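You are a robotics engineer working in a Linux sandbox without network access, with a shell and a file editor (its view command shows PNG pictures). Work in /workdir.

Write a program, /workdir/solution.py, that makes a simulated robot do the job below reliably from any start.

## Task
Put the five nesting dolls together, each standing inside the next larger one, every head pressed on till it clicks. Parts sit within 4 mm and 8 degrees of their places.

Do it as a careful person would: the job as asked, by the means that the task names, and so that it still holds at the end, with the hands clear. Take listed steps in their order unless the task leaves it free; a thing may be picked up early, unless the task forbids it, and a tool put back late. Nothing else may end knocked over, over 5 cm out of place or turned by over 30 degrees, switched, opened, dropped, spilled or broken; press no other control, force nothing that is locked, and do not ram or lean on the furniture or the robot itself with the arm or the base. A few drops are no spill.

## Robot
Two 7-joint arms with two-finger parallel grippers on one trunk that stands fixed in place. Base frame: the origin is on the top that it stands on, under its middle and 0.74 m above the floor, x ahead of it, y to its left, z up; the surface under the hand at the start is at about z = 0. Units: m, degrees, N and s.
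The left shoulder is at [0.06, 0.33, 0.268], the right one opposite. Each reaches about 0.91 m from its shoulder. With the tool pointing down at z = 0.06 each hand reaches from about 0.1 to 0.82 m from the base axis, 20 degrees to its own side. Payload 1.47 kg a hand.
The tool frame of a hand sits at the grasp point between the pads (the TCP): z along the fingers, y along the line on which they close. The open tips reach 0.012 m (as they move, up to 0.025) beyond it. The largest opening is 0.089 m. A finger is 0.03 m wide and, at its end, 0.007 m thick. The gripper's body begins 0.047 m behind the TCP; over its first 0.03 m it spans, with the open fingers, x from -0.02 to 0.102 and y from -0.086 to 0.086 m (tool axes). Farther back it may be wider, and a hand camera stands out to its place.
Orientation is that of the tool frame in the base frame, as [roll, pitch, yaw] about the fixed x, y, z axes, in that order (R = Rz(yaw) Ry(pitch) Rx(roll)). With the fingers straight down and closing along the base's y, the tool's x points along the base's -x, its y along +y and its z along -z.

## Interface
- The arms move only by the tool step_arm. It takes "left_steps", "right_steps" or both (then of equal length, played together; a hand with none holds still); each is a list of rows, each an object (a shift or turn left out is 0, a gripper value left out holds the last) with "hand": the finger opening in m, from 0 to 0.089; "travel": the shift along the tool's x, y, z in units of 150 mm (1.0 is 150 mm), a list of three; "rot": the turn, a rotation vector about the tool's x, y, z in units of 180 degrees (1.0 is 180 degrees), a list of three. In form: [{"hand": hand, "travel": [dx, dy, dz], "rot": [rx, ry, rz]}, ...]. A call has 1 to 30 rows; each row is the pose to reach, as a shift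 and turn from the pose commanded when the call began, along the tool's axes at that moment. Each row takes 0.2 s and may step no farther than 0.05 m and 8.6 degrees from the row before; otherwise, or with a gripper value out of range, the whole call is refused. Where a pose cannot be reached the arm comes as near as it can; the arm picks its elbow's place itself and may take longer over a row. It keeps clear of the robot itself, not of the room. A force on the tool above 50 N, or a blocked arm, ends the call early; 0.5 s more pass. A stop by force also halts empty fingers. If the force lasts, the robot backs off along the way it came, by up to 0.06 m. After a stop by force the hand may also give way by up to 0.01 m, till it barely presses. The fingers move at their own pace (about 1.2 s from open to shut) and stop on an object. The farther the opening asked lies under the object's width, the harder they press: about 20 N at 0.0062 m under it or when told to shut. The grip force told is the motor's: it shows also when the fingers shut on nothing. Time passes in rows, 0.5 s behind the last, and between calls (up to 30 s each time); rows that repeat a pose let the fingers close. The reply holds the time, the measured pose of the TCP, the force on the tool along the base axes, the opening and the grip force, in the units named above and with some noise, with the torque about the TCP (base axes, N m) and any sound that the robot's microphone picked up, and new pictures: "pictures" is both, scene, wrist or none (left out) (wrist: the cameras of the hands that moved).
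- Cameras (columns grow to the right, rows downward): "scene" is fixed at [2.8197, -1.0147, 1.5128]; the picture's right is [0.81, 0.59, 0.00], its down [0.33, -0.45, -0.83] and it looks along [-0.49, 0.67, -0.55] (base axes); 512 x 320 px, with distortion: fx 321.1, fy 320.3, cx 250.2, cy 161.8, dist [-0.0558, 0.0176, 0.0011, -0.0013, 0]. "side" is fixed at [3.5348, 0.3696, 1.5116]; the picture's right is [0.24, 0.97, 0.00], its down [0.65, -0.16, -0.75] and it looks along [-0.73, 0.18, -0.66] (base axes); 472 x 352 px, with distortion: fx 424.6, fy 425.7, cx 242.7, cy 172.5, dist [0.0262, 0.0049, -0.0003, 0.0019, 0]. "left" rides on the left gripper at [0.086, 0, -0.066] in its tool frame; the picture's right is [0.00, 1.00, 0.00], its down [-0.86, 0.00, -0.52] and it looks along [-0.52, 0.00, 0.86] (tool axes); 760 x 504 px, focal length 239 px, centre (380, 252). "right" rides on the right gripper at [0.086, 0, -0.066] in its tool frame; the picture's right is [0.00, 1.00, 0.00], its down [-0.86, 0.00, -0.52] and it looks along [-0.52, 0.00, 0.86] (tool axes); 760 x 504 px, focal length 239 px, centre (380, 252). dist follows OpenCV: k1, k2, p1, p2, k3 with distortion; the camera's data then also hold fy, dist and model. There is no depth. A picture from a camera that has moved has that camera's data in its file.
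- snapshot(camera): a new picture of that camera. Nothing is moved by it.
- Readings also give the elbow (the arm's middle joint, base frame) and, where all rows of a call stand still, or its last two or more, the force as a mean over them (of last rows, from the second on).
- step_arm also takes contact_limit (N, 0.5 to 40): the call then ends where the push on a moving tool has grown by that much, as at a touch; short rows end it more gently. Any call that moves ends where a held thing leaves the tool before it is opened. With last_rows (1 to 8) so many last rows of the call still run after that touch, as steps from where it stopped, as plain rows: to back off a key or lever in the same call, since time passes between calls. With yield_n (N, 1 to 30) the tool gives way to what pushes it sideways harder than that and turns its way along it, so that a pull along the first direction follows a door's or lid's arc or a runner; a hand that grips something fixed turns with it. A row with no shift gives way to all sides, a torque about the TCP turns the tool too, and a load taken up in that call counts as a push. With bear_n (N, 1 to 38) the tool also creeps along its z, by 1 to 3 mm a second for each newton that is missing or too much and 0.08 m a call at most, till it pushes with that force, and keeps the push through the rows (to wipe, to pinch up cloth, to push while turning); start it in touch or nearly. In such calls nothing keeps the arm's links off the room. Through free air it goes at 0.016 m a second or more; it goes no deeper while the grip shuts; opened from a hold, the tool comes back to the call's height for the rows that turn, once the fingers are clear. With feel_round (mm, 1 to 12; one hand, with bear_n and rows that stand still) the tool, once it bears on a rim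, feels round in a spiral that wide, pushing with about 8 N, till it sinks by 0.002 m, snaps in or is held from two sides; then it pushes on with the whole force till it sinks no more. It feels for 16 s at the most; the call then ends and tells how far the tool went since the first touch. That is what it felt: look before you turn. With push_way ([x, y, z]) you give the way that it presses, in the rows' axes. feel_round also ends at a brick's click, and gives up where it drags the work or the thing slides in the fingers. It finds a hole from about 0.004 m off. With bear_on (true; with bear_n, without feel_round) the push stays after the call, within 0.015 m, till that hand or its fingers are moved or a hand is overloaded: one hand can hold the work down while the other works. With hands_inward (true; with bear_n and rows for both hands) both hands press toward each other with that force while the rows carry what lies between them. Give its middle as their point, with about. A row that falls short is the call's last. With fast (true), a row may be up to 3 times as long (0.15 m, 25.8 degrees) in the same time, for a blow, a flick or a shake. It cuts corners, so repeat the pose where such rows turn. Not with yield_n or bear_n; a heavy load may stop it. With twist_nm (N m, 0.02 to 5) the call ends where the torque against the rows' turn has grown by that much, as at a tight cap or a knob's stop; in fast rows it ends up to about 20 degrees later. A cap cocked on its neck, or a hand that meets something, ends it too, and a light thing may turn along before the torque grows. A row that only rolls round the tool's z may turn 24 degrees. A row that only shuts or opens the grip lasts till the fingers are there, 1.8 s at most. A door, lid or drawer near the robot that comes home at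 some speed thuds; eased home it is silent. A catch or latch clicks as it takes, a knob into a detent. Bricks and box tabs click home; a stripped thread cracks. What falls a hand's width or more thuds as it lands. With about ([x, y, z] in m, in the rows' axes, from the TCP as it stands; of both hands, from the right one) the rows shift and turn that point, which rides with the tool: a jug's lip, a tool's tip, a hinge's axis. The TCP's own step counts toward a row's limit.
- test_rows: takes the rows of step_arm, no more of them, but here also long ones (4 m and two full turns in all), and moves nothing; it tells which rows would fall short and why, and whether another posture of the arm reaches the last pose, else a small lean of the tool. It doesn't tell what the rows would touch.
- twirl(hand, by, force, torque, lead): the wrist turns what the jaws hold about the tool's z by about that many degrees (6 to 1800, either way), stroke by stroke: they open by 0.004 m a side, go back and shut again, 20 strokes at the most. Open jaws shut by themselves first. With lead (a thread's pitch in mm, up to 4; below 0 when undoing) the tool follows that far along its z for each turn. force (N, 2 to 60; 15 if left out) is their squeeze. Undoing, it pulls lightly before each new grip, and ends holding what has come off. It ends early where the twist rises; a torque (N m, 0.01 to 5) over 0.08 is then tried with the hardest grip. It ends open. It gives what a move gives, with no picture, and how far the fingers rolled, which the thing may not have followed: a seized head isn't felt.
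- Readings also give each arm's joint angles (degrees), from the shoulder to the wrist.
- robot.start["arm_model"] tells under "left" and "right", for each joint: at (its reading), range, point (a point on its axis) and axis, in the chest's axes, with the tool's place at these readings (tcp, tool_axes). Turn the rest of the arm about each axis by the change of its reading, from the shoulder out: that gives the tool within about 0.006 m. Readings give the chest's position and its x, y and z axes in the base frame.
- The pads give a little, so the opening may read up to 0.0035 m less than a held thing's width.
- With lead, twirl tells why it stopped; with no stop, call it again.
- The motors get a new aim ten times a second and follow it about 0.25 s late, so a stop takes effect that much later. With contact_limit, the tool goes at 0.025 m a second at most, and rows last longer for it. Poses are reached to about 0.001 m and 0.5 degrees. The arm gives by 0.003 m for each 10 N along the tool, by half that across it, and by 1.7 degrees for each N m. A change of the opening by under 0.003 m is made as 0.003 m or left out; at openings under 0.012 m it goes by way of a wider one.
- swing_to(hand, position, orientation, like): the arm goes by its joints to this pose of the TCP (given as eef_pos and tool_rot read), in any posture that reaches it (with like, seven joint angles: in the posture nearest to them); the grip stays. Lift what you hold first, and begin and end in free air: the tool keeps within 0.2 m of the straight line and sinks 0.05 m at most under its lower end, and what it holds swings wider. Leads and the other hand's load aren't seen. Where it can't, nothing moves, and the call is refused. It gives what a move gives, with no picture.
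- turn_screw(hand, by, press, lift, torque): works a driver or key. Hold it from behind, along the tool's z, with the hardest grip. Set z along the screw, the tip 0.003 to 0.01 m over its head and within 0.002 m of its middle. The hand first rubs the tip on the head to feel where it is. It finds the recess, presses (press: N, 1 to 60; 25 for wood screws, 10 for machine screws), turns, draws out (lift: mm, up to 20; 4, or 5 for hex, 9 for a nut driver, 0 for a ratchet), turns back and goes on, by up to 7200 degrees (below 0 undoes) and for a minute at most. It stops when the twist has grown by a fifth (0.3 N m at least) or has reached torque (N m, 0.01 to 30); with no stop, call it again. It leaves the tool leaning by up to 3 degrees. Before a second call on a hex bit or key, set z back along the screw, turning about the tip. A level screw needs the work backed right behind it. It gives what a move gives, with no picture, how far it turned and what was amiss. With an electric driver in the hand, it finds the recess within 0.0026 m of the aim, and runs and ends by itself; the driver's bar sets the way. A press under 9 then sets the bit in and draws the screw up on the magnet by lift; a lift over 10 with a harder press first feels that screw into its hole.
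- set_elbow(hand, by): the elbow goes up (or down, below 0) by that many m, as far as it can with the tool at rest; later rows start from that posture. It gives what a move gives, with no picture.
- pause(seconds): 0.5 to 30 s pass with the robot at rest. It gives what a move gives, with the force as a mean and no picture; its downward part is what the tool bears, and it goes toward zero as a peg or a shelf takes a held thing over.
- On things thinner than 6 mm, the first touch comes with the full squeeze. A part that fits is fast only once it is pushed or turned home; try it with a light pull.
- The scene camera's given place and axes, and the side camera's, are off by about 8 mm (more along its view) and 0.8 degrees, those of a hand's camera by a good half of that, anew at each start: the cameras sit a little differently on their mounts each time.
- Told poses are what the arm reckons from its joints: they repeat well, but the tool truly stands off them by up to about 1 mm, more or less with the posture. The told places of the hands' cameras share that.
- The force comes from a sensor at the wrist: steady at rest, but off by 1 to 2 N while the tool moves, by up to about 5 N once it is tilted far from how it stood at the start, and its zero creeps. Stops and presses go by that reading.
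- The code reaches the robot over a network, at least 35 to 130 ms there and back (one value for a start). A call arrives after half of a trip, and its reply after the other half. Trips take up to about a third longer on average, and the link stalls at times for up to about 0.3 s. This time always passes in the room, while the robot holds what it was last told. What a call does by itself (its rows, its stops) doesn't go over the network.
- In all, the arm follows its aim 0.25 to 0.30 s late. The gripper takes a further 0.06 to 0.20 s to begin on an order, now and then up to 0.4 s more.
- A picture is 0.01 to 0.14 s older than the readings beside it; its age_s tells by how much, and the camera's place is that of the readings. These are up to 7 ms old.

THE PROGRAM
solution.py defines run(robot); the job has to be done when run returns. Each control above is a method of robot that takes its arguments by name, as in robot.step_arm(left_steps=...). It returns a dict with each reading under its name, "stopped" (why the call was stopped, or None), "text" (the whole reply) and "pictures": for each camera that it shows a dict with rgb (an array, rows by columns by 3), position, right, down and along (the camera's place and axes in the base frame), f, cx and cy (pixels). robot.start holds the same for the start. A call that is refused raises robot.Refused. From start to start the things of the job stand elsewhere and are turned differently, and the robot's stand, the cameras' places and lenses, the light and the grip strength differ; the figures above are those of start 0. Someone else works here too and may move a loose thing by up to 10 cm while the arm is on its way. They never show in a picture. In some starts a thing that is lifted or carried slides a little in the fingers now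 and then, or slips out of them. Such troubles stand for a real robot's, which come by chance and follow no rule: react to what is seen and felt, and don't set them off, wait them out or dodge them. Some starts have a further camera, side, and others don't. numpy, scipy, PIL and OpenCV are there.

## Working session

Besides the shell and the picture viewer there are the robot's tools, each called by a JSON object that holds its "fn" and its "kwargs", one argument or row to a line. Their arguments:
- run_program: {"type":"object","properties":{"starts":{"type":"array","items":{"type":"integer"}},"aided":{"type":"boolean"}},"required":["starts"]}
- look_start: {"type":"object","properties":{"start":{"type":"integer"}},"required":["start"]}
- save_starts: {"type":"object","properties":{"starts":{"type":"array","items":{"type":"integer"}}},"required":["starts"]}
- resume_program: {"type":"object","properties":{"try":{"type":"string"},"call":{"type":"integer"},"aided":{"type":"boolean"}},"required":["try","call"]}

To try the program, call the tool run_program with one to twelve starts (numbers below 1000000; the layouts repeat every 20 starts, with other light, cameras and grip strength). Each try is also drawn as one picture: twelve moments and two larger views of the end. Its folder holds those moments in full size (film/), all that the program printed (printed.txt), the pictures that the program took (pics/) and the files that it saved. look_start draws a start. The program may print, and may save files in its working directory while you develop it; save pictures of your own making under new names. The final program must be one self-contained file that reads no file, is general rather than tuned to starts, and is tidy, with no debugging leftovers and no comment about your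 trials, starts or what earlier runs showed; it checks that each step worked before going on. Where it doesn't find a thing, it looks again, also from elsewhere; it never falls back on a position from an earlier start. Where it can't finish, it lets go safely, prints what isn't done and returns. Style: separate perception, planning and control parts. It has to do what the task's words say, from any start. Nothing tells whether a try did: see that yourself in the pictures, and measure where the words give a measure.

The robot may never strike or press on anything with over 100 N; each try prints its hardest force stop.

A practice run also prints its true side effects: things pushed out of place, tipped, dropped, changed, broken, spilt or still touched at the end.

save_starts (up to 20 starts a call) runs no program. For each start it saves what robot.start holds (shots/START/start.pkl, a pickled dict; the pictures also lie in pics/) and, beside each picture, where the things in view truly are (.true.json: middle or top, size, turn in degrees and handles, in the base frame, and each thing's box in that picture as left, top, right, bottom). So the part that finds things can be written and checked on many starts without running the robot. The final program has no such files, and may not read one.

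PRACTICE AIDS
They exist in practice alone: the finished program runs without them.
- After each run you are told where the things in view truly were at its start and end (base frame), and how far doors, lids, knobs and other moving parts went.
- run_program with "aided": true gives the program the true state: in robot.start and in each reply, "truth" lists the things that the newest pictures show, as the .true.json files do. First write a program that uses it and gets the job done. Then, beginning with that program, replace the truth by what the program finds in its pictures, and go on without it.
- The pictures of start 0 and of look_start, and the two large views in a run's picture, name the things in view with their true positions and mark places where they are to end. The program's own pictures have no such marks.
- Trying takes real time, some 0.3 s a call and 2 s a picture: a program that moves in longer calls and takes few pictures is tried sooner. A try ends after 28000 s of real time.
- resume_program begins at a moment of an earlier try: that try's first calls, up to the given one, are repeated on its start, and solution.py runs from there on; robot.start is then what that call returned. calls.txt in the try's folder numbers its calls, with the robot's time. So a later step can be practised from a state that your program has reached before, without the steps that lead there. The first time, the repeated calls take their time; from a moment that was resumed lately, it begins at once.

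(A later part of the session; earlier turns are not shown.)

```bash
cd /workdir && sed -n '/^def calibrate/,$p' dev/p2_perception.py; cat dev/p3_planning.py
```

```text
def calibrate(mount, pieces, views):
    """Fits the camera's mount and the pieces together, to views with the wrist turned variously."""
    trust = stiffness(0.006, 0.8)
    for reach in (14, 12, 9, 7, 5, 4, 3, 2, 2, 2):
        normal = np.kron(np.eye(len(pieces) + 1), stiffness(0.004, 12 / reach))
        pull = np.zeros(len(normal))
        normal[:6, :6], pull[:6] = trust, -trust @ mount.correction
        for (index, piece), view in itertools.product(enumerate(pieces, 1), views):
            others = [other for other in pieces if other is not piece]
            points, across, offsets = measure_edges(piece, view, others, reach)
            rows = np.hstack([-motion_rows(points, across, view.camera.at) @ np.kron(np.eye(2), view.camera.axes),
                              motion_rows(points, across, piece.middle)])
            weighted = rows.T * edge_weights(offsets, reach)
            slots = np.r_[0:6, 6 * index:6 * index + 6]
            normal[np.ix_(slots, slots)] += weighted @ rows
            pull[slots] += weighted @ offsets
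        steps = np.linalg.solve(normal, pull).reshape(-1, 6)
        mount.correct(steps[0])
        pieces = [nudged(piece, step) for piece, step in zip(pieces, steps[1:])]
    return pieces


def find_board(views):
    """The pose of the work board, a brown rectangle on the pale table, or None."""
    cell, half = 0.004, 72
    x, y = np.meshgrid(*(np.arange(low, high, cell) for low, high in WORK_AREA.T), indexing="ij")
    plane = np.dstack([x, y, np.full_like(x, BOARD_TOP)])
    votes = seen = 0
    for view in views:
        pixels = view.project(plane)
        votes += view.sample(view.board * view.open, pixels)
        seen += view.sample(view.open, pixels)
    votes /= np.maximum(seen, 1)
    around = plane[:2 * half + 1, :2 * half + 1] - plane[half, half]

    def pattern(heading, shift=(0, 0)):
        depth = board_depth(Pose(np.r_[shift, 0], turn(UP, heading)), around)
        return np.tanh(depth / cell) * np.exp(-(depth / 0.02) ** 2)

    matches = [cv2.filter2D(votes, -1, pattern(heading), borderType=cv2.BORDER_CONSTANT)
               for heading in range(0, 180, 3)]
    step, i, j = np.unravel_index(np.argmax(matches), np.shape(matches))
    window = np.pad(votes, half)[i:i + 2 * half + 1, j:j + 2 * half + 1]
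    best = optimize.minimize(lambda v: -np.sum(window * pattern(3 * step + v[2], v[:2] * cell)),
                             np.zeros(3), method="Powell", options={"xtol": 0.02})
    if -best.fun < 0.15 * np.abs(pattern(0)).sum():
        return None
    return Pose(plane[i, j] + np.r_[best.x[:2] * cell, 0], turn(UP, 3 * step + best.x[2]))


def candidates(matcher, shape, known, guesses=()):
    """The poses at which the views show the shape, as (score, piece): on the ground or in a skirt."""
    tries = [(matcher, None, matcher.climb(guess, 0.15)) for guess in guesses]
    spots = matcher.spots()
    for origin, ray in spots:
        tries += [(matcher, None, piece) for piece in matcher.search(shape, origin, ray, BOARD_TOP / 2)]
    for skirt in known:
        if skirt.shape.kind != "skirt" or skirt.shape.size <= shape.size:
            continue
        inside = matcher.within(skirt)
        mouth = skirt.foot + skirt.axis * skirt.shape.height
        if any(np.linalg.norm(np.cross(mouth - origin, ray)) < 1.5 * skirt.shape.radius for origin, ray in spots):
            pieces = [inside.climb(standing(shape, skirt.foot + FLOOR * skirt.axis, skirt.axis), 0.1),
                      *inside.search(shape, skirt.middle, -UP, skirt.lowest + FLOOR),
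                      *inside.search(shape, skirt.middle, -UP, skirt.highest - shape.radius / 2)]
            tries += [(inside, skirt, piece) for piece in pieces]
    found = []
    for judge, cup, piece in tries:
        others = [other for other in known if other is not cup]
        if (piece.lowest > -0.012 and not any(overlap(piece, other) for other in others)
                and not (cup and pierces_wall(piece, cup)) and judge.quality(piece, others)[0] > GOOD_MATCH):
            found.append((judge.score(piece), piece))
    return found


def pierces_wall(piece, skirt):
    """Whether the piece would be partly inside the skirt and partly beside it."""
    points = piece.surface()
    beside = ((points - skirt.foot) @ skirt.axis < skirt.shape.height - 0.004) & (skirt.gap_to(points) > 0.002)
    return overlap(piece, skirt) and beside.mean() > 0.05


def best_of(found):
    return max(found, key=lambda candidate: candidate[0], default=(0, None))[1]


class World:
    """What is known of the table: the board and the pieces that aren't shut away or in the hand."""

    def __init__(self, board):
        self.board, self.pieces = board, {}
        self.closed = 0  # the largest doll that is closed, with all smaller ones in it

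    def expected(self):
        return [shape for (size, kind), shape in SHAPES.items()
                if (size == self.closed if kind == "doll" else size > self.closed)]

    def besides(self, *shapes):
        return [piece for shape, piece in self.pieces.items() if shape not in shapes]

    def record(self, *pieces):
        self.pieces.update({piece.shape: piece for piece in pieces})

    def record_closed(self, skirt):
        self.closed = skirt.shape.size
        self.pieces = {shape: piece for shape, piece in self.pieces.items() if shape.size > self.closed}
        self.record(standing(SHAPES[self.closed, "doll"], skirt.foot))

    def find_all(self, views, held=None):
        """Finds the pieces anew, the large ones first; returns the shapes that weren't seen."""
        before, self.pieces = self.pieces, {}
        for size in reversed(range(len(COLOURS))):
            if size < self.closed:
                break
            matcher, known = Matcher(size, views), self.besides()

            def seek(kind):
                shape = SHAPES[size, kind]
                guesses = [before[shape]] if shape in before else []
                return [] if shape is held else candidates(matcher, shape, known, guesses)

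            if size > self.closed:
                found = self._best_halves(matcher, seek("skirt"), seek("head"), held)
            else:
                found = sorted(seek("doll"), key=lambda candidate: -candidate[0])[:1]
                if size and held is not SHAPES[size, "doll"]:
                    found = self._whole_or_apart(found, self._best_halves(matcher, seek("skirt"), seek("head"), held))
            self.record(*(fit_piece(piece, views, known) for _, piece in found))
        return [shape for shape in self.expected() if shape not in self.pieces and shape is not held]

    @staticmethod
    def _best_halves(matcher, skirts, heads, held):
        """The skirt and head that explain the most: apart, or the head loose on the skirt."""
        skirts, heads = (sorted(found, key=lambda candidate: -candidate[0])[:14] for found in (skirts, heads))
        choices = [[], *([one] for one in skirts + heads)]
        choices += [[skirt, head] for skirt in skirts for head in heads if not overlap(skirt[1], head[1])]
        head_shape = SHAPES[matcher.size, "head"]
        for score, skirt in skirts if held is not head_shape else ():
            head = matcher.climb(seated(head_shape, skirt), 0.2)
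            if skirt.tilt < 10 and matcher.quality(head)[0] > 2 * GOOD_MATCH:
                choices.append([(score / 2, skirt), (matcher.score(head), head)])
        return max(choices, key=lambda choice: sum(score for score, _ in choice))

    def _whole_or_apart(self, whole, halves):
        """Reopens the count if a closed doll is seen to have come apart."""
        if len(halves) == 2:
            (skirt_score, skirt), (head_score, head) = halves
            apart = np.linalg.norm(head.middle - skirt.middle) > 0.7 * skirt.shape.full_height
            if apart and skirt_score + head_score > 1.4 * sum(score for score, _ in whole):
                self.closed -= 1
                return halves
        return whole

    def find_one(self, shape, views):
        """Finds one piece anew in close views, and refines its neighbours; None if it isn't in them."""
        others = self.besides(shape)
        guesses = [self.pieces[shape]] if shape in self.pieces else []
        piece = best_of(candidates(Matcher(shape.size, views), shape, others, guesses))
        if piece:
            piece = fit_piece(piece, views, others)
            self.record(piece)
        return piece

    def displaced(self, views):
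        """The shapes whose recorded places are well in view and don't show them."""
        gone = []
        for shape, piece in self.pieces.items():
            quality, share = Matcher(shape.size, views).quality(piece, self.besides(shape))
            if share > 0.4 and quality < 0.05:
                gone.append(shape)
        return gone

    def holds_doll(self, skirt):
        """Whether the closed doll stands down on the floor of that skirt."""
        doll = self.pieces.get(SHAPES[self.closed, "doll"])
        if doll is None:
            return False
        off = doll.point_at(DOME) - seated(doll.shape, skirt).point_at(DOME)
        return (abs(off @ skirt.axis) < 0.003 and np.linalg.norm(off) < 0.0055
                and angle_between(doll.axis, skirt.axis) < 25)


# ======================================================================================
# Planning
# ======================================================================================

MAX_LEAN, MAX_TWIST = 56, 150   # degrees: of the tool from straight down, of the wrist from its middle
WRIST_SPAN = (0.13, 0.715)      # level distance from the shoulder
EASY_SPAN = (0.22, 0.68)
FINGER_PLAY = 0.007             # between each open finger and the piece
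MIN_CLEARANCE, AMPLE_CLEARANCE = 0.003, 0.015


@dataclass(frozen=True, eq=False)
class Grip:
    """How a piece sits between the pads: its pose in the tool frame and its width there."""
    load: Piece
    width: float
    cost: float = 0.0

    @property
    def opening(self):
        return min(self.width + 2 * FINGER_PLAY, MAX_OPENING)


def make_grip(shape, share, pitch, depth, aside, cost=0.0):
    """A grip at that share of the height: `depth` inside the tips, `aside` from the pads' middle."""
    width = 2 * shape.radius_at(shape.z_at(share))
    axis = turn((0, 1, 0), pitch) @ -UP
    contact = np.array([aside, 0, tip_reach(width) - depth])
    return Grip(standing(shape, contact - axis * shape.z_at(share), axis), width, cost)


def straight_grip(shape):
    """The grip along a piece's axis: round the belly of a skirt, else round the dome."""
    if shape.kind == "skirt":
        return make_grip(shape, BELLY, 0, 0.008, 0)
    return make_grip(shape, DOME, 0, max((DOME - NECK) * shape.full_height, 0.0035), 0)


def slanted_grips(shape):
    """Grips across a piece's axis, for turning it over; one list for each pitch, the surest first."""
    share = DOME if shape.kind == "head" else BELLY
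    for pitch, sign in itertools.product((15, 30, 40, 50, 60, 70, 80, 90, 110, 130, 150), (1, -1)):
        grips = []
        for depth, aside in itertools.product((0.012, 0.008, 0.0055, 0.004), (0, 0.005, -0.005, 0.0095, -0.0095)):
            margin = min(depth, PAD_HALF_WIDTH - abs(aside))
            grip = make_grip(shape, share, sign * pitch, depth, aside, 0.002 / margin + 5 * abs(aside))
            x, _, z = grip.load.point_at(NECK - 0.06)
            if share == BELLY or abs(x) > PAD_HALF_WIDTH or z > tip_reach(grip.width):
                grips.append(grip)
        yield sorted(grips, key=lambda grip: grip.cost)


def tool_poses(load, piece, count=24):
    """The tool poses, all round the piece's axis, at which the load coincides with the piece."""
    across = unit(np.cross(UP, piece.axis)) if 5 < piece.tilt < 175 else unit(np.cross(piece.axis, level(0)))
    closing = unit(np.array([0, 1, 0]) - load.axis[1] * load.axis)
    first = (np.stack([across, piece.axis, np.cross(across, piece.axis)], 1)
             @ np.stack([closing, load.axis, np.cross(closing, load.axis)]))
    turns = (turn(piece.axis, spin) @ first for spin in np.arange(count) * 360 / count)
    return [Pose(piece.middle - axes @ load.middle, axes) for axes in turns]


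def aligned(pose, load, goal):
    """The pose nearest to the given one that brings the load's foot to the goal's, upright."""
    axis = pose.axes @ load.axis
    axes = turn_onto(axis, goal.axis) @ pose.axes if angle_between(axis, goal.axis) > 3 else pose.axes
    return Pose(goal.foot - axes @ load.foot, axes)


def backed_off(pose, grip):
    """The pose drawn back along the fingers until they are clear of the piece."""
    return pose.shifted(-pose.axes[:, 2] * (tip_reach(grip.opening) - grip.load.surface()[:, 2].min() + 0.008))


class Planner:
    """Poses and ways for one arm among the given pieces."""

    CELL = 0.004

    def __init__(self, shoulder, shoulders, board, pieces):
        self.shoulder, self.shoulders, self.board, self.pieces = shoulder, shoulders, board, pieces
        # The robot's own upright parts: (x, y), radius, lowest and highest z.
        self.pillars = [((0, 0), 0.055, 0, 0.045), ((0.03, 0), 0.04, 0.06, 0.12), ((0, 0), 0.03, 0, 1)]
        for base in shoulders:
            self.pillars += [(base[:2], 0.065, 0, 0.19), (base[:2], 0.085, 0.19, 0.34)]

    # ----- single poses

    def twist(self, pose):
        return wrap(heading_of(pose) - bearing(wrist_of(pose) - self.shoulder))

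    def strain(self, pose):
        """How awkward a pose is for the arm; infinite where it is out of the question."""
        span = np.linalg.norm((wrist_of(pose) - self.shoulder)[:2])
        lean, twist = np.linalg.norm(lean_of(pose)), abs(self.twist(pose))
        if lean > MAX_LEAN or twist > MAX_TWIST or not WRIST_SPAN[0] < span < WRIST_SPAN[1]:
            return np.inf
        crowding = max(0, 0.14 - self.pillar_gap(wrist_of(pose)[None]))
        return (0.5 * (twist / MAX_TWIST) ** 2 + 0.5 * (lean / MAX_LEAN) ** 2 + 10 * crowding
                + 10 * max(0, EASY_SPAN[0] - span, span - EASY_SPAN[1]))

    def pillar_gap(self, points):
        return min(np.max([np.linalg.norm(points[:, :2] - at, axis=1) - radius,
                           low - points[:, 2], points[:, 2] - high], 0).min()
                   for at, radius, low, high in self.pillars)

    def piece_gap(self, points):
        return min((piece.gap_to(points).min() for piece in self.pieces), default=1.0)

    def cost(self, pose, opening):
        """Strain plus the lack of room round the hand; infinite where it would touch anything."""
        strain = self.strain(pose)
        if strain == np.inf:
            return strain
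        hand = pose.to_world(hand_points(opening))
        points = np.vstack([hand, pose.to_world(WRIST_POINTS)])
        if np.min(points[:, 2] - BOARD_TOP * (board_depth(self.board, points) > -0.003)) < 0.0015:
            return np.inf
        clearance = min(self.piece_gap(points), (self.pillar_gap(hand) + 0.004) / 2)
        return np.inf if clearance < MIN_CLEARANCE else strain + 2 * max(0, 1 - clearance / AMPLE_CLEARANCE) ** 2

    def poses_for(self, grip, piece):
        """The possible tool poses that have the piece in that grip, as (cost, pose), best first."""
        rated = [(self.cost(pose, grip.opening), pose) for pose in tool_poses(grip.load, piece)
                 if piece.tilt < 45 or abs(pose.axes[2, 1]) < 0.3]
        return sorted((entry for entry in rated if entry[0] < np.inf), key=lambda entry: entry[0])

    # ----- setting down

    def stands_firm(self, skirt):
        """Whether the skirt stands flat, clear of the board's edge, so that it can be pressed on."""
        return skirt.tilt < 5 and skirt.lowest < 0.011 and abs(board_depth(self.board, skirt.foot)) > 0.8 * skirt.shape.radius

    def free_spots(self, shape, near, room):
        """Places on the board for the shape, with about that much room round them, best first."""
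        limits = BOARD_SIZE / 2 - shape.radius - 0.006
        grid = itertools.product(np.linspace(-limits[0], limits[0], 41), np.linspace(-limits[1], limits[1], 15), [0])
        spots = self.board.to_world(np.array(list(grid)))
        gaps = np.full(len(spots), 1.0)
        for piece in self.pieces:
            distances = np.linalg.norm(spots[:, None, :2] - piece.surface()[:, :2], axis=2)
            gaps = np.minimum(gaps, distances.min(1) - shape.radius)
        costs = np.linalg.norm((spots - near)[:, :2], axis=1) + 5 * np.maximum(0, room - gaps)
        costs += 5 * np.maximum(0, 0.2 - np.linalg.norm(spots[:, :2], axis=1))
        for shoulder in self.shoulders:
            costs += 5 * np.maximum(0, 0.25 - np.linalg.norm((spots - shoulder)[:, :2], axis=1))
        chosen = []
        for index in np.argsort(costs):
            if gaps[index] > 0.012 and all(np.linalg.norm(spots[index] - spot) > 0.03 for spot in chosen):
                chosen.append(spots[index])
        return chosen[:8]

    def placements(self, grip, spots, tilt=0):
        """Ways to set the load down at one of the spots, as (cost, pose, goal), best first."""
        shape, found = grip.load.shape, []
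        for rank, spot in enumerate(spots):
            for heading in range(0, 360, 45) if tilt else [0]:
                goal = Piece(shape, spot + UP * shape.rest_height(tilt), turn(level(heading), tilt) @ UP)
                if self.piece_gap(goal.surface()) > 0.008:
                    found += [(cost + 0.2 * rank, pose, goal) for cost, pose in self.poses_for(grip, goal)]
            if len(found) > 8:
                break
        return sorted(found, key=lambda entry: entry[0])

    def relocations(self, piece, near):
        """Ways to stand the piece on a free spot, or else to turn it nearer to that.

        Yields (grip, grasp poses, placements), the most direct first.
        """
        shape = piece.shape
        grip = straight_grip(shape)
        yield grip, self.poses_for(grip, piece), self.placements(grip, self.free_spots(shape, near, 0.025))
        graspable = []
        for grips in slanted_grips(shape):
            if abs(angle_between(grips[0].load.axis, -UP) - piece.tilt) < MAX_LEAN:
                options = ((grip, self.poses_for(grip, piece)) for grip in grips)
                graspable += itertools.islice((option for option in options if option[1]), 2)
        spots = self.free_spots(shape, near, 0.05)
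        for tilt in (0, shape.lying_tilt):
            plans = [(grip, poses, self.placements(grip, spots, tilt)) for grip, poses in graspable
                     if abs(angle_between(grip.load.axis, -UP) - tilt) < MAX_LEAN]
            yield from sorted((plan for plan in plans if plan[2]),
                              key=lambda plan: plan[0].cost + plan[1][0][0] + plan[2][0][0])[:5]
            if piece.tilt < 45:
                break

    # ----- looking

    def survey_poses(self):
        """Groups of poses that show the table: along the board first, then farther round it."""
        along, across = self.board.axes[:, 0], self.board.axes[:, 1]
        across = across * np.sign(across @ (self.board.at - self.shoulder))
        groups = (((0, 0.05, 0), (0.16, 0.04, 0), (-0.16, 0.04, 0)),
                  ((-0.28, 0.04, 0), (-0.14, 0.15, 0), (0.14, 0.15, 0), (0.28, 0.04, 0)),
                  ((0.16, -0.08, 90), (0.16, -0.08, -90), (-0.16, -0.08, -90), (-0.16, -0.08, 90)))
        for group in groups:
            yield [self.drawn_in(Pose(self.board.at + a * along + b * across + 0.22 * UP,
                                      tool_down(bearing(across) + twist))) for a, b, twist in group]

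    def home(self, height):
        heading = bearing(self.board.at - self.shoulder)
        return Pose(self.shoulder * (1, 1, 0) + 0.37 * level(heading) + height * UP, tool_down(heading))

    def drawn_in(self, pose):
        """The pose, shifted toward the arm's easy range as far as it has to be."""
        for share in np.linspace(0, 1, 21):
            drawn = pose.shifted(share * (self.home(pose.at[2]).at - pose.at))
            if self.strain(drawn) < 0.45:
                break
        return drawn

    def calibration_poses(self):
        """Poses over the pieces with the wrist turned and leaned various ways."""
        middle = self.drawn_in(Pose(np.median([piece.middle for piece in self.pieces], 0) * (1, 1, 0) + 0.13 * UP,
                                    self.home(0).axes)).at
        heading = bearing(middle - self.shoulder)
        leans = ((-110, (0, 0, 0)), (0, (0, 25, 0)), (0, (25, 0, 0)), (0, (0, -25, 0)), (0, (-25, 0, 0)),
                 (110, (0, 0, 0)))
        return [self.raised(Pose(middle, tool_down(heading + twist) @ turn(lean, 1)), hand_points(MAX_OPENING), 0.03)
                for twist, lean in leans]

    def inspection_poses(self, piece, heading, body):
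        """Poses that show the piece from close by, the handiest first."""
        rated = []
        shifts = ((-0.07, 0), (0.01, 0), (0.07, 0), (0, 0.07), (0, -0.07), (0.13, 0))
        for twist, (rank, shift) in itertools.product(range(-180, 180, 30), enumerate(shifts)):
            axes = tool_down(heading + twist)
            pose = Pose(piece.middle * (1, 1, 0) + axes[:, :2] @ shift + (piece.highest + 0.045) * UP, axes)
            pose = self.raised(pose, body, 0.015)
            if self.strain(pose) < 1.2 and self.pillar_gap(pose.to_world(body)) > 0.02:
                rated.append((self.strain(pose) + abs(twist) / 60 + 0.15 * rank, pose))
        return [pose for _, pose in sorted(rated, key=lambda entry: entry[0])]

    # ----- ways

    def relief(self):
        """A map of how high things stand, widened a little."""
        heights = np.full(np.ceil((WORK_AREA[1] - WORK_AREA[0]) / self.CELL).astype(int), BOARD_TOP)
        for piece in self.pieces:
            points = piece.surface()
            np.maximum.at(heights, self._cells(points, heights.shape), points[:, 2] + 0.001)
        return cv2.dilate(heights, cv2.getStructuringElement(cv2.MORPH_ELLIPSE, (7, 7)))

    def _cells(self, points, limits):
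        cells = ((points[..., :2] - WORK_AREA[0]) / self.CELL).astype(int)
        return tuple(np.clip(cells[..., i], 0, limits[i] - 1) for i in (0, 1))

    def rise_needed(self, points):
        """How far each set of points has to rise to be over everything."""
        return np.max(self.relief[self._cells(points, self.relief.shape)] - points[..., 2], -1)

    def raised(self, pose, body, margin):
        return pose.shifted(UP * max(0, self.rise_needed(pose.to_world(body)) + margin))

    def _turns(self, start, end, shares):
        """Tool axes from one pose to another, the way round that the wrist can turn."""
        first, last = (bearing(wrist_of(pose) - self.shoulder) + self.twist(pose) for pose in (start, end))
        leans = np.outer(1 - shares, lean_of(start)) + np.outer(shares, lean_of(end))
        return np.array([turn(lean, 1) @ tool_down(first + share * (last - first))
                         for lean, share in zip(leans, shares)])

    def routes(self, start, end, body, load=None):
        """Ways between two poses, best first: straight up, over everything, straight down.

        A load is kept low, over the board and away from open skirts, where a fall does least harm.
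        """
        shares = np.linspace(0, 1, 41)
        axes = self._turns(start, end, shares)
        turned = body @ axes.transpose(0, 2, 1)
        line = np.outer(1 - shares, start.at) + np.outer(shares, end.at)
        aside = np.cross(UP, level(bearing(end.at - start.at)))
        rated = []
        for first, second in itertools.product((0, 0.04, -0.04, 0.08, -0.08, 0.13, -0.13), repeat=2):
            places = line + np.outer(np.interp(shares, (0, 0.25, 0.75, 1), (0, first, second, 0)), aside)
            rise = self.rise_needed(turned + places[:, None]) + (0.01 if load else 0.025)
            heights = places[:, 2] + (rise if load else np.maximum(rise, 0))
            places[:, 2] = ndimage.grey_closing(ndimage.maximum_filter1d(heights, 5), 9)
            risk = self._risk(places, places + axes @ load.middle if load else None)
            length = np.linalg.norm(np.gradient(places, axis=0), axis=1)
            rated.append((np.sum(length * risk) + places[:, 2].max(), places))
        for _, places in sorted(rated, key=lambda entry: entry[0]):
            yield [Pose(*pair) for pair in zip(places, axes)] + [end]

    def _risk(self, places, loads):
        """The cost of a metre of way at each of the places."""
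        risk = 1 + 200 * np.maximum(0, 0.15 - np.linalg.norm(places[:, :2], axis=1))
        for shoulder in self.shoulders:
            risk += 200 * np.maximum(0, 0.2 - np.linalg.norm((places - shoulder)[:, :2], axis=1))
        risk += 200 * np.maximum(0, np.linalg.norm((places - self.shoulder)[:, :2], axis=1) - EASY_SPAN[1])
        if loads is not None:
            risk += 40 * loads[:, 2] + 40 * np.clip(0.02 - board_depth(self.board, loads), 0, 0.1)
            for piece in self.pieces:
                if piece.shape.kind == "skirt":
                    risk += 10 * (np.linalg.norm((loads - piece.middle)[:, :2], axis=1) < piece.shape.radius + 0.015)
        return risk
```

```bash
cd /workdir && head -c 29500 dev/p4_control.py
```

```text
# ======================================================================================
# Control
# ======================================================================================

TRAVEL_STEP, CARRY_STEP, NEAR_STEP, PRESS_STEP = 0.04, 0.02, 0.004, 0.001  # metres a row
TOUCH_FORCE, PRESS_FORCES = 4, (12, 17, 22)  # newtons
MAX_SETBACKS, MAX_STEPS = 30, 80


class Setback(Exception):
    """A step didn't work out; the table has to be looked at anew."""


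class Unreachable(Setback):
    """This arm has no way to do it."""


class Link:
    """The robot, its latest readings and what it has heard."""

    def __init__(self, robot):
        self.robot, self.readings, self.sounds = robot, robot.start, []

    def call(self, control, **arguments):
        try:
            self.readings = getattr(self.robot, control)(**arguments)
        except self.robot.Refused as refusal:
            raise Unreachable(f"{control} was refused: {refusal}") from refusal
        self.sounds += [line for line in self.readings["text"].splitlines() if line.startswith("heard")]
        return self.readings

    def heard_click(self):
        return any("snap" in line or "click" in line for line in self.sounds)


def row_between(start, pose):
    """The row that takes the tool from one pose to another."""
    return {"travel": (start.to_local(pose.at) / 0.15).tolist(),
            "rot": (Rotation.from_matrix(start.axes.T @ pose.axes).as_rotvec() / np.pi).tolist()}


def resampled(poses, step, degrees):
    """Poses along the same way after the first, at most that far and that many degrees apart."""
    places = np.array([pose.at for pose in poses])
    turns = Rotation.from_matrix([pose.axes for pose in poses])
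    efforts = np.maximum(np.linalg.norm(np.diff(places, axis=0), axis=1) / step,
                         np.degrees((turns[1:] * turns[:-1].inv()).magnitude()) / degrees)
    run = np.r_[0, np.cumsum(efforts + 1e-6)]
    marks = np.linspace(0, run[-1], int(np.ceil(run[-1])) + 1)[1:]
    places = np.stack([np.interp(marks, run, column) for column in places.T], 1)
    return [Pose(*pair) for pair in zip(places, Slerp(run, turns)(marks).as_matrix())]


class Arm:
    """One arm with its gripper and hand camera."""

    def __init__(self, link, side):
        self.link, self.side = link, side
        model = link.readings["arm_model"][side]
        self.shoulder = np.add(model["point"][0], link.readings["chest position"])
        self.joint_sense = model["axis"][0][2]
        self.mount = Mount(link.readings["pictures"][side], self.tool)
        self.grip, self.calibrated, self.parked = None, False, False

    @property
    def tool(self):
        readings = self.link.readings
        return Pose(np.array(readings[f"{self.side}_eef_pos"]),
                    Rotation.from_euler("xyz", readings[f"{self.side}_tool_rot"], degrees=True).as_matrix())

    @property
    def opening(self):
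        return self.link.readings[f"{self.side}_width"]

    @property
    def load(self):
        """The held piece in the base frame, or None."""
        return self.grip and self.grip.load.carried_by(self.tool)

    def body(self):
        """Points over the hand and what it holds, in the tool frame."""
        points = hand_points(self.opening)
        return np.vstack([points, self.grip.load.surface()]) if self.grip else points

    def _step(self, rows, **options):
        stopped = self.link.call("step_arm", **{f"{self.side}_steps": rows}, **options)["stopped"]
        if self.grip and (self.opening < 0.6 * self.grip.width or "left the tool" in (stopped or "")):
            name, self.grip = self.grip.load.shape.name, None
            raise Setback(f"the {name} slipped out of the fingers")
        return stopped

    def follow(self, *legs, step=TRAVEL_STEP, **options):
        """Goes along the legs, each a list of poses; returns whether it got to the end."""
        poses = [self.tool]
        for leg in legs:
            poses += resampled([poses[-1], *leg], step, 7.5) + leg[-1:]
        for first in range(1, len(poses), 23):
            if self._step([row_between(self.tool, pose) for pose in poses[first:first + 23]], **options):
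                return False
        return True

    def move(self, pose, step=CARRY_STEP):
        if not self.follow([pose], step=step):
            raise Setback("the arm was stopped on its way")

    def feel(self, pose, force=TOUCH_FORCE, step=NEAR_STEP):
        """Goes gently toward the pose; returns whether it touched something on the way."""
        return not self.follow([pose], step=step, contact_limit=force)

    def can_follow(self, poses):
        marks = resampled([self.tool, *poses[:-1]], 0.08, 25)[-29:] + poses[-1:]
        try:
            reply = self.link.robot.test_rows(**{f"{self.side}_steps": [row_between(self.tool, m) for m in marks]})
        except self.link.robot.Refused:
            return False
        return "fall short" not in reply["text"]

    def set_opening(self, opening):
        if opening == 0 or abs(opening - self.opening) > 0.003:
            self._step([{"hand": float(opening)}] * 3)

    def swing(self, pose):
        """Goes by the joints, into a plain posture with the elbow up."""
        toward = bearing(pose.at - self.shoulder)
        like = [self.joint_sense * toward, -15, 0, 125, 0, 70, self.joint_sense * wrap(toward - heading_of(pose))]
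        self.link.call("swing_to", hand=self.side, position=pose.at.tolist(), like=like,
                       orientation=Rotation.from_matrix(pose.axes).as_euler("xyz", degrees=True).tolist())

    def last_view(self):
        return View(self.link.readings["pictures"][self.side], self.mount, self.tool, self.opening)

    def look(self):
        self._step([{}], pictures="wrist")
        return self.last_view()


class Job:
    """Decides step by step from what is seen, and carries the steps out."""

    def __init__(self, robot):
        self.link = Link(robot)
        self.arms = [Arm(self.link, side) for side in ("left", "right")]
        self.arm = self.world = None

    # ----- the course of the job

    def run(self):
        """Returns whether the dolls were put together."""
        self.begin()
        setbacks, upset = 0, False
        for _ in range(MAX_STEPS):
            try:
                if upset:
                    self.recover()
                upset = False
                if self.next_step():
                    return True
            except Setback as setback:
                print(f"Looking again: {setback}.")
                setbacks, upset = setbacks + 1, True
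                if setbacks > MAX_SETBACKS:
                    break
        return False

    def begin(self):
        """Finds the board and takes up work with the arm that reaches it best."""
        views = [arm.last_view() for arm in self.arms]
        board = find_board(views)
        for arm, heading in itertools.product(self.arms, (40, 0)):
            if board is None:
                heading *= np.sign(arm.shoulder[1])
                arm.swing(Pose(arm.shoulder * (1, 1, 0) + 0.5 * level(heading) + 0.35 * UP, tool_down(heading)))
                views.append(arm.look())
                board = find_board(views)
        if board is None:
            raise Setback("the work board wasn't found")
        self.world = World(board)

    def next_step(self):
        """Does the next thing that is needed; returns True when nothing is left to do."""
        world = self.world
        if self.arm is None or not self.arm.calibrated:
            self.use(self.handiest(*world.board.to_world(np.outer((0.7, -0.7), (BOARD_SIZE[0], 0, 0)))))
        doll = SHAPES[world.closed, "doll"]
        if world.closed == len(COLOURS) - 1:
            if self.inspect(doll).tilt < 4:
                return True
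            return self.relocate(doll)
        skirt, head = SHAPES[world.closed + 1, "skirt"], SHAPES[world.closed + 1, "head"]
        part = head if world.holds_doll(world.pieces[skirt]) else doll
        self.use(self.handiest(world.pieces[skirt].middle, world.pieces[part].middle))
        for shape in (skirt, part):
            if self.shortfall(self.arm, world.pieces[shape].middle) > 0.025:
                return self.relocate(shape, world.board.at)
        if not self.is_ready(self.inspect(skirt)):
            return self.relocate(skirt)
        if overlap(world.pieces[doll], world.pieces[skirt]) and not world.find_one(doll, self.views):
            raise Setback(f"the {doll.name} isn't in the {skirt.name}")
        part = head if world.holds_doll(world.pieces[skirt]) else doll
        piece, grip = self.inspect(part), straight_grip(part)
        pose = self.first_reachable(self.planner(part).poses_for(grip, piece))
        if pose is None:
            return self.relocate(part)
        self.pick(piece, grip, pose)
        if part is head:
            self.press_on(skirt)
        else:
            self.stand_in(skirt)
        return False

    def recover(self):
        """Gets clear, looks at the whole table and sets down what is still in the hand."""
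        if self.arm is None or not self.arm.calibrated:
            return
        if not self.arm.grip:
            self.arm.move(self.planner().raised(self.arm.tool, self.arm.body(), 0.06))
        self.survey()
        if self.arm.grip:
            self.set_aside()

    def finish(self):
        """Lets go of what is still held and takes the hand away."""
        if self.arm is None:
            return
        try:
            if self.arm.grip:
                self.set_aside()
        except Setback:
            if self.arm.grip:
                self.arm.feel(self.arm.tool.shifted(-UP * self.arm.load.lowest))
                self.release()
        self.travel(self.planner().home(0.28))

    # ----- arms and ways

    def planner(self, *without):
        return Planner(self.arm.shoulder, [arm.shoulder for arm in self.arms], self.world.board,
                       self.world.besides(*without))

    @staticmethod
    def shortfall(arm, *points):
        """How far the worst of the points lies outside the arm's easy range; negative inside."""
        spans = np.linalg.norm((np.array(points) - arm.shoulder)[:, :2], axis=1)
        return max(EASY_SPAN[0] - 0.05 - spans.min(), spans.max() - EASY_SPAN[1])

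    def handiest(self, *points):
        if self.arm and self.shortfall(self.arm, *points) <= 0.025:
            return self.arm
        return min(self.arms, key=lambda arm: self.shortfall(arm, *points))

    def use(self, arm):
        """Parks the other arm and brings this one in, calibrating its camera the first time."""
        if arm is not self.arm:
            if self.arm:
                self.travel(self.planner().home(0.28))
            for other in self.arms:
                if other is not arm and not other.parked:
                    heading = 50 * np.sign(other.shoulder[1])
                    other.swing(Pose(other.shoulder * (1, 1, 0) + 0.42 * level(heading) + 0.4 * UP, tool_down(heading)))
                    other.parked = True
            self.arm, arm.parked = arm, False
            arm.swing(self.planner().home(0.28))
        if not arm.calibrated:
            views = [] if any(other.calibrated for other in self.arms) else self.first_look()
            views += self.look_from(self.planner().calibration_poses())
            self.world.record(*calibrate(arm.mount, self.world.besides(), views))
            arm.calibrated = True
            self.survey(views[:3] + views[-1:] if len(views) > 6 else None)

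    def first_reachable(self, rated, tries=6):
        """The best of the rated poses that the arm can truly get to, or None."""
        planner, tried = self.planner(), []
        for _, pose, *_ in rated:
            if len(tried) >= tries:
                break
            if any(angle_between(pose.axes[:, 0], other.axes[:, 0]) < 20
                   and np.linalg.norm(pose.at - other.at) < 0.02 for other in tried):
                continue
            tried.append(pose)
            if self.arm.can_follow(next(planner.routes(self.arm.tool, pose, self.arm.body()))):
                return pose
        return None

    def travel(self, pose):
        arm = self.arm
        if arm.grip:
            self.world.pieces.pop(arm.grip.load.shape, None)
        routes = self.planner().routes(arm.tool, pose, arm.body(), arm.grip and arm.grip.load)
        route = next(filter(arm.can_follow, itertools.islice(routes, 0, 12, 4)), None)
        if route is None:
            raise Unreachable("the arm has no way to a pose")
        if not arm.follow(route[:1], route[1:-1], route[-1:], step=CARRY_STEP if arm.grip else TRAVEL_STEP):
            raise Setback("the arm was stopped on its way")

    # ----- looking

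    def look(self):
        """A view of the table, with anything held blanked out."""
        view = self.arm.look()
        return view.around(self.arm.load) if self.arm.grip else view

    def look_from(self, poses, count=None):
        """Views from those of the poses that can be reached, and that differ from each other."""
        views = []
        for pose in poses:
            camera = pose.then(self.arm.mount.pose)
            if count and any(np.linalg.norm(camera.at - view.camera.at) < 0.05 for view in views):
                continue
            try:
                self.travel(pose)
            except Unreachable:
                continue
            views.append(self.look())
            if len(views) == count:
                break
        return views

    def first_look(self):
        views = []
        for poses in self.planner().survey_poses():
            views += self.look_from(poses)
            self.world.find_all(views)
            if len(self.world.pieces) > 3:
                return views
        raise Setback("the dolls weren't found")

    def survey(self, views=None):
        """Finds the board and all pieces anew, looking from more places while any is missing."""
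        groups = self.planner().survey_poses()
        first = next(groups)
        views = views or self.look_from(first)
        for more in (*groups, None):
            self.world.board = find_board(views) or self.world.board
            missing = self.world.find_all(views, self.arm.grip and self.arm.grip.load.shape)
            if not missing:
                return
            views += self.look_from(more or [])
        raise Setback("not found: " + ", ".join(shape.name for shape in missing))

    def inspect(self, shape):
        """Measures a piece from two places close by, following it if it has been moved."""
        for _ in range(3):
            expected = self.world.pieces[shape]
            rated = self.planner(shape).poses_for(straight_grip(shape), expected)
            heading = heading_of(rated[0][1]) if rated else bearing(expected.middle - self.arm.shoulder)
            self.views = self.look_from(self.planner().inspection_poses(expected, heading, self.arm.body())[:16], 2)
            if not self.views:
                raise Unreachable(f"the {shape.name} can't be seen from close by")
            piece = self.world.find_one(shape, self.views)
            if piece is None or not all(self.world.find_one(other, self.views)
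                                        for other in self.world.displaced(self.views)):
                self.survey()
            elif np.linalg.norm(piece.middle - expected.middle) < 0.02:
                return piece
        raise Setback(f"the {shape.name} doesn't stay where it was seen")

    def is_ready(self, skirt):
        """Whether a doll can be put into the skirt, and its head pressed on, where it stands."""
        size = skirt.shape.size
        parts = SHAPES[size - 1, "doll"], SHAPES[size, "head"]
        planner = self.planner(skirt.shape, parts[0])
        return planner.stands_firm(skirt) and all(
            self.first_reachable(self.planner(skirt.shape, parts[0], part).poses_for(
                straight_grip(part), seated(part, standing(skirt.shape, skirt.foot))), 3) for part in parts)

    def check_load(self, view):
        """Measures how the load sits in the fingers now."""
        grip, tool, expected = self.arm.grip, view.tool, self.arm.grip.load.carried_by(view.tool)
        matcher = Matcher(grip.load.shape.size, [view])
        loose = stiffness((0.003, 0.0005, 0.003), (1, 10, 1), tool.axes)
        fits = [fit_piece(start, [view], trust=loose) for start in (expected, matcher.climb(expected))]
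        piece = fits[1] if matcher.score(fits[1]) > 1.08 * matcher.score(fits[0]) else fits[0]
        if matcher.quality(piece)[0] < GOOD_MATCH:
            raise Setback(f"the {piece.shape.name} doesn't sit in the fingers as it should")
        ends = np.array([piece.foot, piece.point_at(1), expected.foot, expected.point_at(1)])
        pixels = view.project(ends)
        if np.linalg.norm(pixels[:2] - pixels[2:], axis=1).max() < 2.5:
            piece = fit_piece(expected, [view], trust=stiffness((0.001, 0.001, 0.00002), 0.05, tool.axes))
        self.arm.grip = Grip(piece.carried_by(tool.inverse()), grip.width)

    def check_skirt(self, shape, view):
        """Measures where the skirt stands now, seen past the load; None if it has gone."""
        skirt, others = self.world.pieces[shape], self.world.besides(shape)
        view = view.around(self.arm.load)
        found = fit_piece(skirt, [view], others, stiffness((0.0005, 0.0005, 0.00002), 0.05))
        matcher = Matcher(shape.size, [view])
        if (matcher.quality(found, others)[0] < GOOD_MATCH
                or np.linalg.norm(found.middle - skirt.middle) > 0.002):
            return None
        return found

    # ----- handling

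    def pick(self, piece, grip, pose):
        arm = self.arm
        arm.move(self.planner().raised(arm.tool, hand_points(grip.opening), 0.02))
        arm.set_opening(grip.opening)
        self.travel(backed_off(pose, grip))
        view, others = arm.look(), self.world.besides(piece.shape)
        again = fit_piece(piece, [view], others, stiffness((0.002, 0.002, 0.00005), 0.2))
        if (Matcher(piece.shape.size, [view]).quality(again, others)[0] < GOOD_MATCH / 2
                or np.linalg.norm(again.middle - piece.middle) > 0.0025 or self.world.displaced([view])):
            raise Setback(f"things have moved round the {piece.shape.name}")
        if arm.feel(pose) and np.linalg.norm(arm.tool.at - pose.at) > 0.002:
            arm.move(backed_off(pose, grip))
            raise Setback(f"the fingers touched something on their way to the {piece.shape.name}")
        held = piece.carried_by(arm.tool.inverse())
        arm.set_opening(0)
        if not -0.0035 < arm.opening - grip.width < 0.004:
            arm.set_opening(min(MAX_OPENING, max(grip.opening, arm.opening + 0.01)))
            arm.move(backed_off(pose, grip))
            raise Setback(f"the fingers didn't close on the {piece.shape.name} as planned")
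        arm.grip = Grip(Piece(piece.shape, held.middle * (1, 0, 1), unit(held.axis * (1, 0, 1))), grip.width)
        del self.world.pieces[piece.shape]

    def release(self):
        arm, grip = self.arm, self.arm.grip
        self.world.record(arm.load)
        arm.grip = None
        arm.set_opening(grip.opening)
        arm.move(backed_off(arm.tool, grip))

    def put_down(self, placements):
        """Sets the load down by the first of the placements that can be reached."""
        pose = self.first_reachable(placements)
        if pose is None:
            raise Unreachable(f"there is no place for the {self.arm.grip.load.shape.name}")
        goal = next(goal for _, other, goal in placements if other is pose)
        self.travel(pose.shifted(0.012 * UP))
        view = self.arm.look()
        self.check_load(view)
        if self.world.displaced([view.around(self.arm.load)]):
            raise Setback("things have moved on the table")
        righted = aligned(pose, self.arm.grip.load, goal)
        if self.planner().cost(righted, self.arm.grip.opening) < np.inf:
            pose = righted
            self.arm.feel(pose.shifted(0.006 * UP))
        self.arm.feel(pose.shifted(-0.001 * UP), step=1.5 * PRESS_STEP)
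        self.release()

    def set_aside(self):
        planner, grip = self.planner(), self.arm.grip
        spots = planner.free_spots(grip.load.shape, self.arm.tool.at, 0.03)
        self.put_down(planner.placements(grip, spots) or planner.placements(grip, spots, grip.load.shape.lying_tilt))

    def relocate(self, shape, near=None):
        """Stands a piece on a free spot of the board, with either arm; else clears the way to it."""
        place = self.world.pieces[shape].middle
        neighbours = sorted((piece for piece in self.world.besides(shape)
                             if np.linalg.norm(piece.middle - place) < 0.12),
                            key=lambda piece: np.linalg.norm(piece.middle - place))
        first = self.handiest(place)
        arms = [first] + [arm for arm in self.arms if arm is not first and self.shortfall(arm, place) < 0.1]
        for moved, arm in itertools.product([shape] + [piece.shape for piece in neighbours], arms):
            self.use(arm)
            try:
                piece = self.inspect(moved)
            except Unreachable:
                continue
            if moved is not shape:
                near = piece.middle + 0.08 * unit(piece.middle - place)
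            if self.try_relocating(piece, piece.middle if near is None else near):
                return
        raise Setback(f"the {shape.name} can't be grasped where it is")

    def try_relocating(self, piece, near):
        doll = SHAPES[self.world.closed, "doll"]
        riders = [doll] if piece.shape.kind == "skirt" and self.world.holds_doll(piece) else []
        for grip, poses, placements in self.planner(piece.shape, *riders).relocations(piece, near):
            pose = self.first_reachable(poses, 4)
            if pose and self.first_reachable(placements):
                self.pick(piece, grip, pose)
                for rider in riders:
                    del self.world.pieces[rider]
                self.put_down(placements)
                self.world.record(*(seated(rider, self.world.pieces[piece.shape]) for rider in riders))
                return True
        return False

    def bring_over(self, shape):
        """Brings the load to just over the skirt's rim, lined up; returns the pose that seats it."""
        arm, part = self.arm, self.arm.grip.load.shape
        inner = SHAPES[shape.size - 1, "doll"]
        for _ in range(4):
            pose = self.line_up(shape, inner)
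            if pose:
                return pose
            skirt = self.inspect(shape)
            if part is not inner:
                self.world.find_one(inner, self.views)
            if not self.planner().stands_firm(skirt) or (part is not inner and not self.world.holds_doll(skirt)):
                break
        raise Setback(f"the {shape.name} isn't ready for the {part.name}")

    def line_up(self, shape, inner):
        arm, part, skirt = self.arm, self.arm.grip.load.shape, self.world.pieces[shape]

        def goal_on(piece):
            return seated(part, standing(shape, piece.point_at(SEAM) - UP * shape.z_at(SEAM)))

        goal = goal_on(skirt)
        pose = self.first_reachable(self.planner(shape, inner).poses_for(straight_grip(part), goal))
        if pose is None:
            raise Unreachable(f"there is no room over the {shape.name}")
        rim = skirt.highest - goal.foot[2]
        top = rim if part is inner else seated(inner, skirt).highest - goal.foot[2]
        self.travel(aligned(pose, arm.grip.load, goal).shifted(UP * (top + 0.012)))
        for height in (top + 0.006, rim + 0.003, rim + 0.003, rim + 0.003):
            view = arm.look()
            self.check_load(view)
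            skirt = self.check_skirt(shape, view)
            if skirt is None:
                return None
            seat = aligned(pose, arm.grip.load, goal_on(skirt))
            over = seat.shifted(UP * height)
            if height < top + 0.006 and np.linalg.norm((over.at - arm.tool.at) * (1, 1, 0.2)) < 0.0006:
                break
            if arm.feel(over) or (height > rim + 0.003 and arm.feel(seat.shifted(UP * (rim + 0.003)))):
                return None
        return seat

    def stand_in(self, shape):
        """Lowers the held doll onto the floor of the skirt and lets go."""
        seat = self.bring_over(shape)
        tips_over_rim = seat.at[2] - tip_reach(self.arm.opening) - self.world.pieces[shape].highest
        end = seat.shifted(UP * max(-0.001, 0.001 - tips_over_rim))
        self.arm.feel(end.shifted(0.005 * UP), step=0.003) or self.arm.feel(end, step=PRESS_STEP)
        if self.arm.tool.at[2] > end.at[2] + 0.005:
            self.arm.move(self.planner().raised(self.arm.tool, self.arm.body(), 0.01), NEAR_STEP)
            raise Setback(f"the doll didn't go down into the {shape.name}")
        self.release()

    def press_on(self, shape):
        """Presses the held head onto the skirt until it clicks, and lets go."""
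        arm = self.arm
        for force in PRESS_FORCES:
            seat = self.bring_over(shape)
            self.link.sounds.clear()
            try:
                arm.feel(seat.shifted(-UP * (0.003 + 0.0005 * force)), force, PRESS_STEP)
                if self.link.heard_click():
                    self.release()
                    return
            finally:
                if self.link.heard_click():
                    self.world.record_closed(self.world.pieces[shape])
            arm.move(seat.shifted(UP * 0.012), NEAR_STEP)
        raise Setback(f"the head didn't click onto the {shape.name}")


def run(robot):
    job, done = Job(robot), False
    try:
        done = job.run()
        job.finish()
    except Setback as setback:
        print(f"Stopped: {setback}.")
    if done:
        print("All five dolls are nested and every head has clicked on.")
    else:
        closed = job.world.closed if job.world else 0
        print("Not done: " + (", ".join(f"the {colour} doll isn't filled and closed" for colour in COLOURS[closed + 1:])
                              or "the closed doll wasn't seen standing upright") + ".")
```

```bash
cd /workdir && tail -c +29501 dev/p4_control.py; cat dev/p9_debug.py; cat mont.py; cat build.sh; ls runs/008_start13 runs/008_start13/pics | head -40
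```

```text
# ---- development logging (not part of the final program)
import pickle, time, traceback, builtins
np.set_printoptions(precision=1, suppress=True, linewidth=200)
_L = open('log.txt', 'w'); _R = []; _T = {}; _run = run; _n = [0]
def dbg(*a): builtins.print(*a, file=_L, flush=True)
def print(*a): builtins.print(*a); dbg('!!', *a)
def tname(s):
    return 'orange baby doll' if s.size == 0 else f'{COLOURS[s.size]} doll {"head" if s.kind == "doll" else s.kind}'
def fmt(p):
    if isinstance(p, Shape): return p.name
    if isinstance(p, Pose): return f'<{p.at*1e3} h{heading_of(p):.0f} l{np.linalg.norm(lean_of(p)):.0f}>'
    if isinstance(p, Grip): return f'grip(p{angle_between(p.load.axis,-UP):.0f} foot{p.load.foot*1e3})'
    if isinstance(p, Arm): return p.side
    if isinstance(p, list): return '[' + ','.join(fmt(x) for x in p if isinstance(x, Shape)) + f']#{len(p)}'
    if isinstance(p, View): return 'view'
    if not isinstance(p, Piece): return str(p)
    t = _T.get(tname(p.shape)); m = p.point_at(0.71) if p.shape.kind == 'doll' and p.shape.size else p.middle
    return f'{p.shape.name}{p.middle*1e3} t{p.tilt:.1f}' + (f' (err{(m-t["centre"])*1e3} T{t["tilt"]})' if t else '')
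def _trace(cls, name, after=None):
    f = getattr(cls, name)
    def g(self, *a, **k):
        if after is None: dbg(f'#{_n[0]}', name, *map(fmt, a))
        r = f(self, *a, **k)
        if after: dbg(f'#{_n[0]}   ', name, '->', after(self, r))
        return r
    setattr(cls, name, g)
for _m in 'use survey inspect pick release put_down relocate stand_in press_on recover'.split(): _trace(Job, _m)
_trace(World, 'find_one', lambda s, r: fmt(r)); _trace(Job, 'check_skirt', lambda s, r: fmt(r))
_trace(World, 'find_all', lambda s, r: 'missing ' + fmt(r) + ' board ' + fmt(s.board) + ''.join('\n        ' + fmt(p) for p in s.pieces.values()))
_trace(Job, 'check_load', lambda s, r: fmt(s.arm.grip) + ' ' + fmt(s.arm.load))
_d = World.displaced
def _disp(s, v):
    r = _d(s, v)
    if r: dbg('    displaced', fmt(r))
    return r
World.displaced = _disp
class _Rob:
    def __init__(s, robot): s.r = robot; s.start = robot.start; s.Refused = robot.Refused
    def __getattr__(s, name):
        def f(**k):
            r = getattr(s.r, name)(**k); _n[0] += 1
            for t in r.get('truth') or []: _T[t['name']] = t
            if name == 'test_rows':
                if 'short' in r['text']: dbg('      test:', r['text'][:200])
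                return r
            h = k.get('hand') or ('left' if 'left_steps' in k else 'right')
            heard = [l for l in r['text'].splitlines() if l.startswith('heard')]
            if r['stopped'] or heard or k.get('contact_limit', 0) > 5:
                dbg(f'#{_n[0]}      t{r["time_s"]}', r[h+'_eef_pos'], 'F', r[h+'_contact_force'], 'w', r[h+'_width'], r[h+'_grip_force'], (r['stopped'] or '')[:90], heard, [int(q) for q in r[h+'_joint angles']])
            if r['pictures']:
                j = _J[0]; a = next(a for a in j.arms if a.side == h)
                pk = lambda p: ((p.shape.size, p.shape.kind), p.middle, p.axis)
                _R.append(dict(n=_n[0], h=h, r={k: v for k, v in r.items() if k != 'pictures'}, mount=(a.mount.pose.at, a.mount.pose.axes),
                    pic={k: v for k, v in r['pictures'][h].items() if k != 'rgb'}, closed=j.world and j.world.closed, board=j.world and (j.world.board.at, j.world.board.axes),
                    pieces=j.world and [pk(p) for p in j.world.pieces.values()], grip=a.grip and (pk(a.grip.load), a.grip.width)))
            return r
        return f
_J = []; _i = Job.__init__
def _init(s, robot): _J.append(s); _i(s, robot)
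Job.__init__ = _init
def run(robot):
    t0 = time.time()
    try: _run(_Rob(robot))
    except Exception: dbg(traceback.format_exc()); raise
    finally:
        pickle.dump(_R, open('log.pkl', 'wb')); dbg('real %.0f cpu %.0f pictures %d' % (time.time()-t0, time.process_time(), len(_R)))
import sys,cv2,numpy as np
def mont(files,out,cols=2,scale=1.0):
    ims=[cv2.imread(f) if isinstance(f,str) else f for f in files]
    ims=[cv2.resize(i,None,fx=scale,fy=scale,interpolation=cv2.INTER_AREA if scale<1 else cv2.INTER_CUBIC) for i in ims]
    h=max(i.shape[0] for i in ims);w=max(i.shape[1] for i in ims)
    rows=(len(ims)+cols-1)//cols
    o=np.zeros((h*rows,w*cols,3),np.uint8)
    for k,i in enumerate(ims): o[k//cols*h:k//cols*h+i.shape[0],k%cols*w:k%cols*w+i.shape[1]]=i
    cv2.imwrite(out,o)
if __name__=='__main__': mont(sys.argv[4:],sys.argv[1],int(sys.argv[2]),float(sys.argv[3]))
#!/bin/sh
cd /workdir; cat dev/p1_model.py dev/p2_perception.py dev/p3_planning.py dev/p4_control.py > dev/core.py
cat dev/core.py "$@" > solution.py; python3 -m py_compile solution.py
runs/008_start13:
calls.txt
film
film.png
log.pkl
log.txt
pics
printed.txt
solution.py

runs/008_start13/pics:
000_left.json
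000_left.png
000_right.json
000_right.png
000_scene.json
000_scene.png
000_side.json
000_side.png
006_right.json
006_right.png
010_right.json
010_right.png
013_right.json
013_right.png
018_right.json
018_right.png
022_right.json
022_right.png
025_right.json
025_right.png
029_right.json
029_right.png
032_right.json
032_right.png
036_right.json
036_right.png
041_right.json
041_right.png
044_right.json
```

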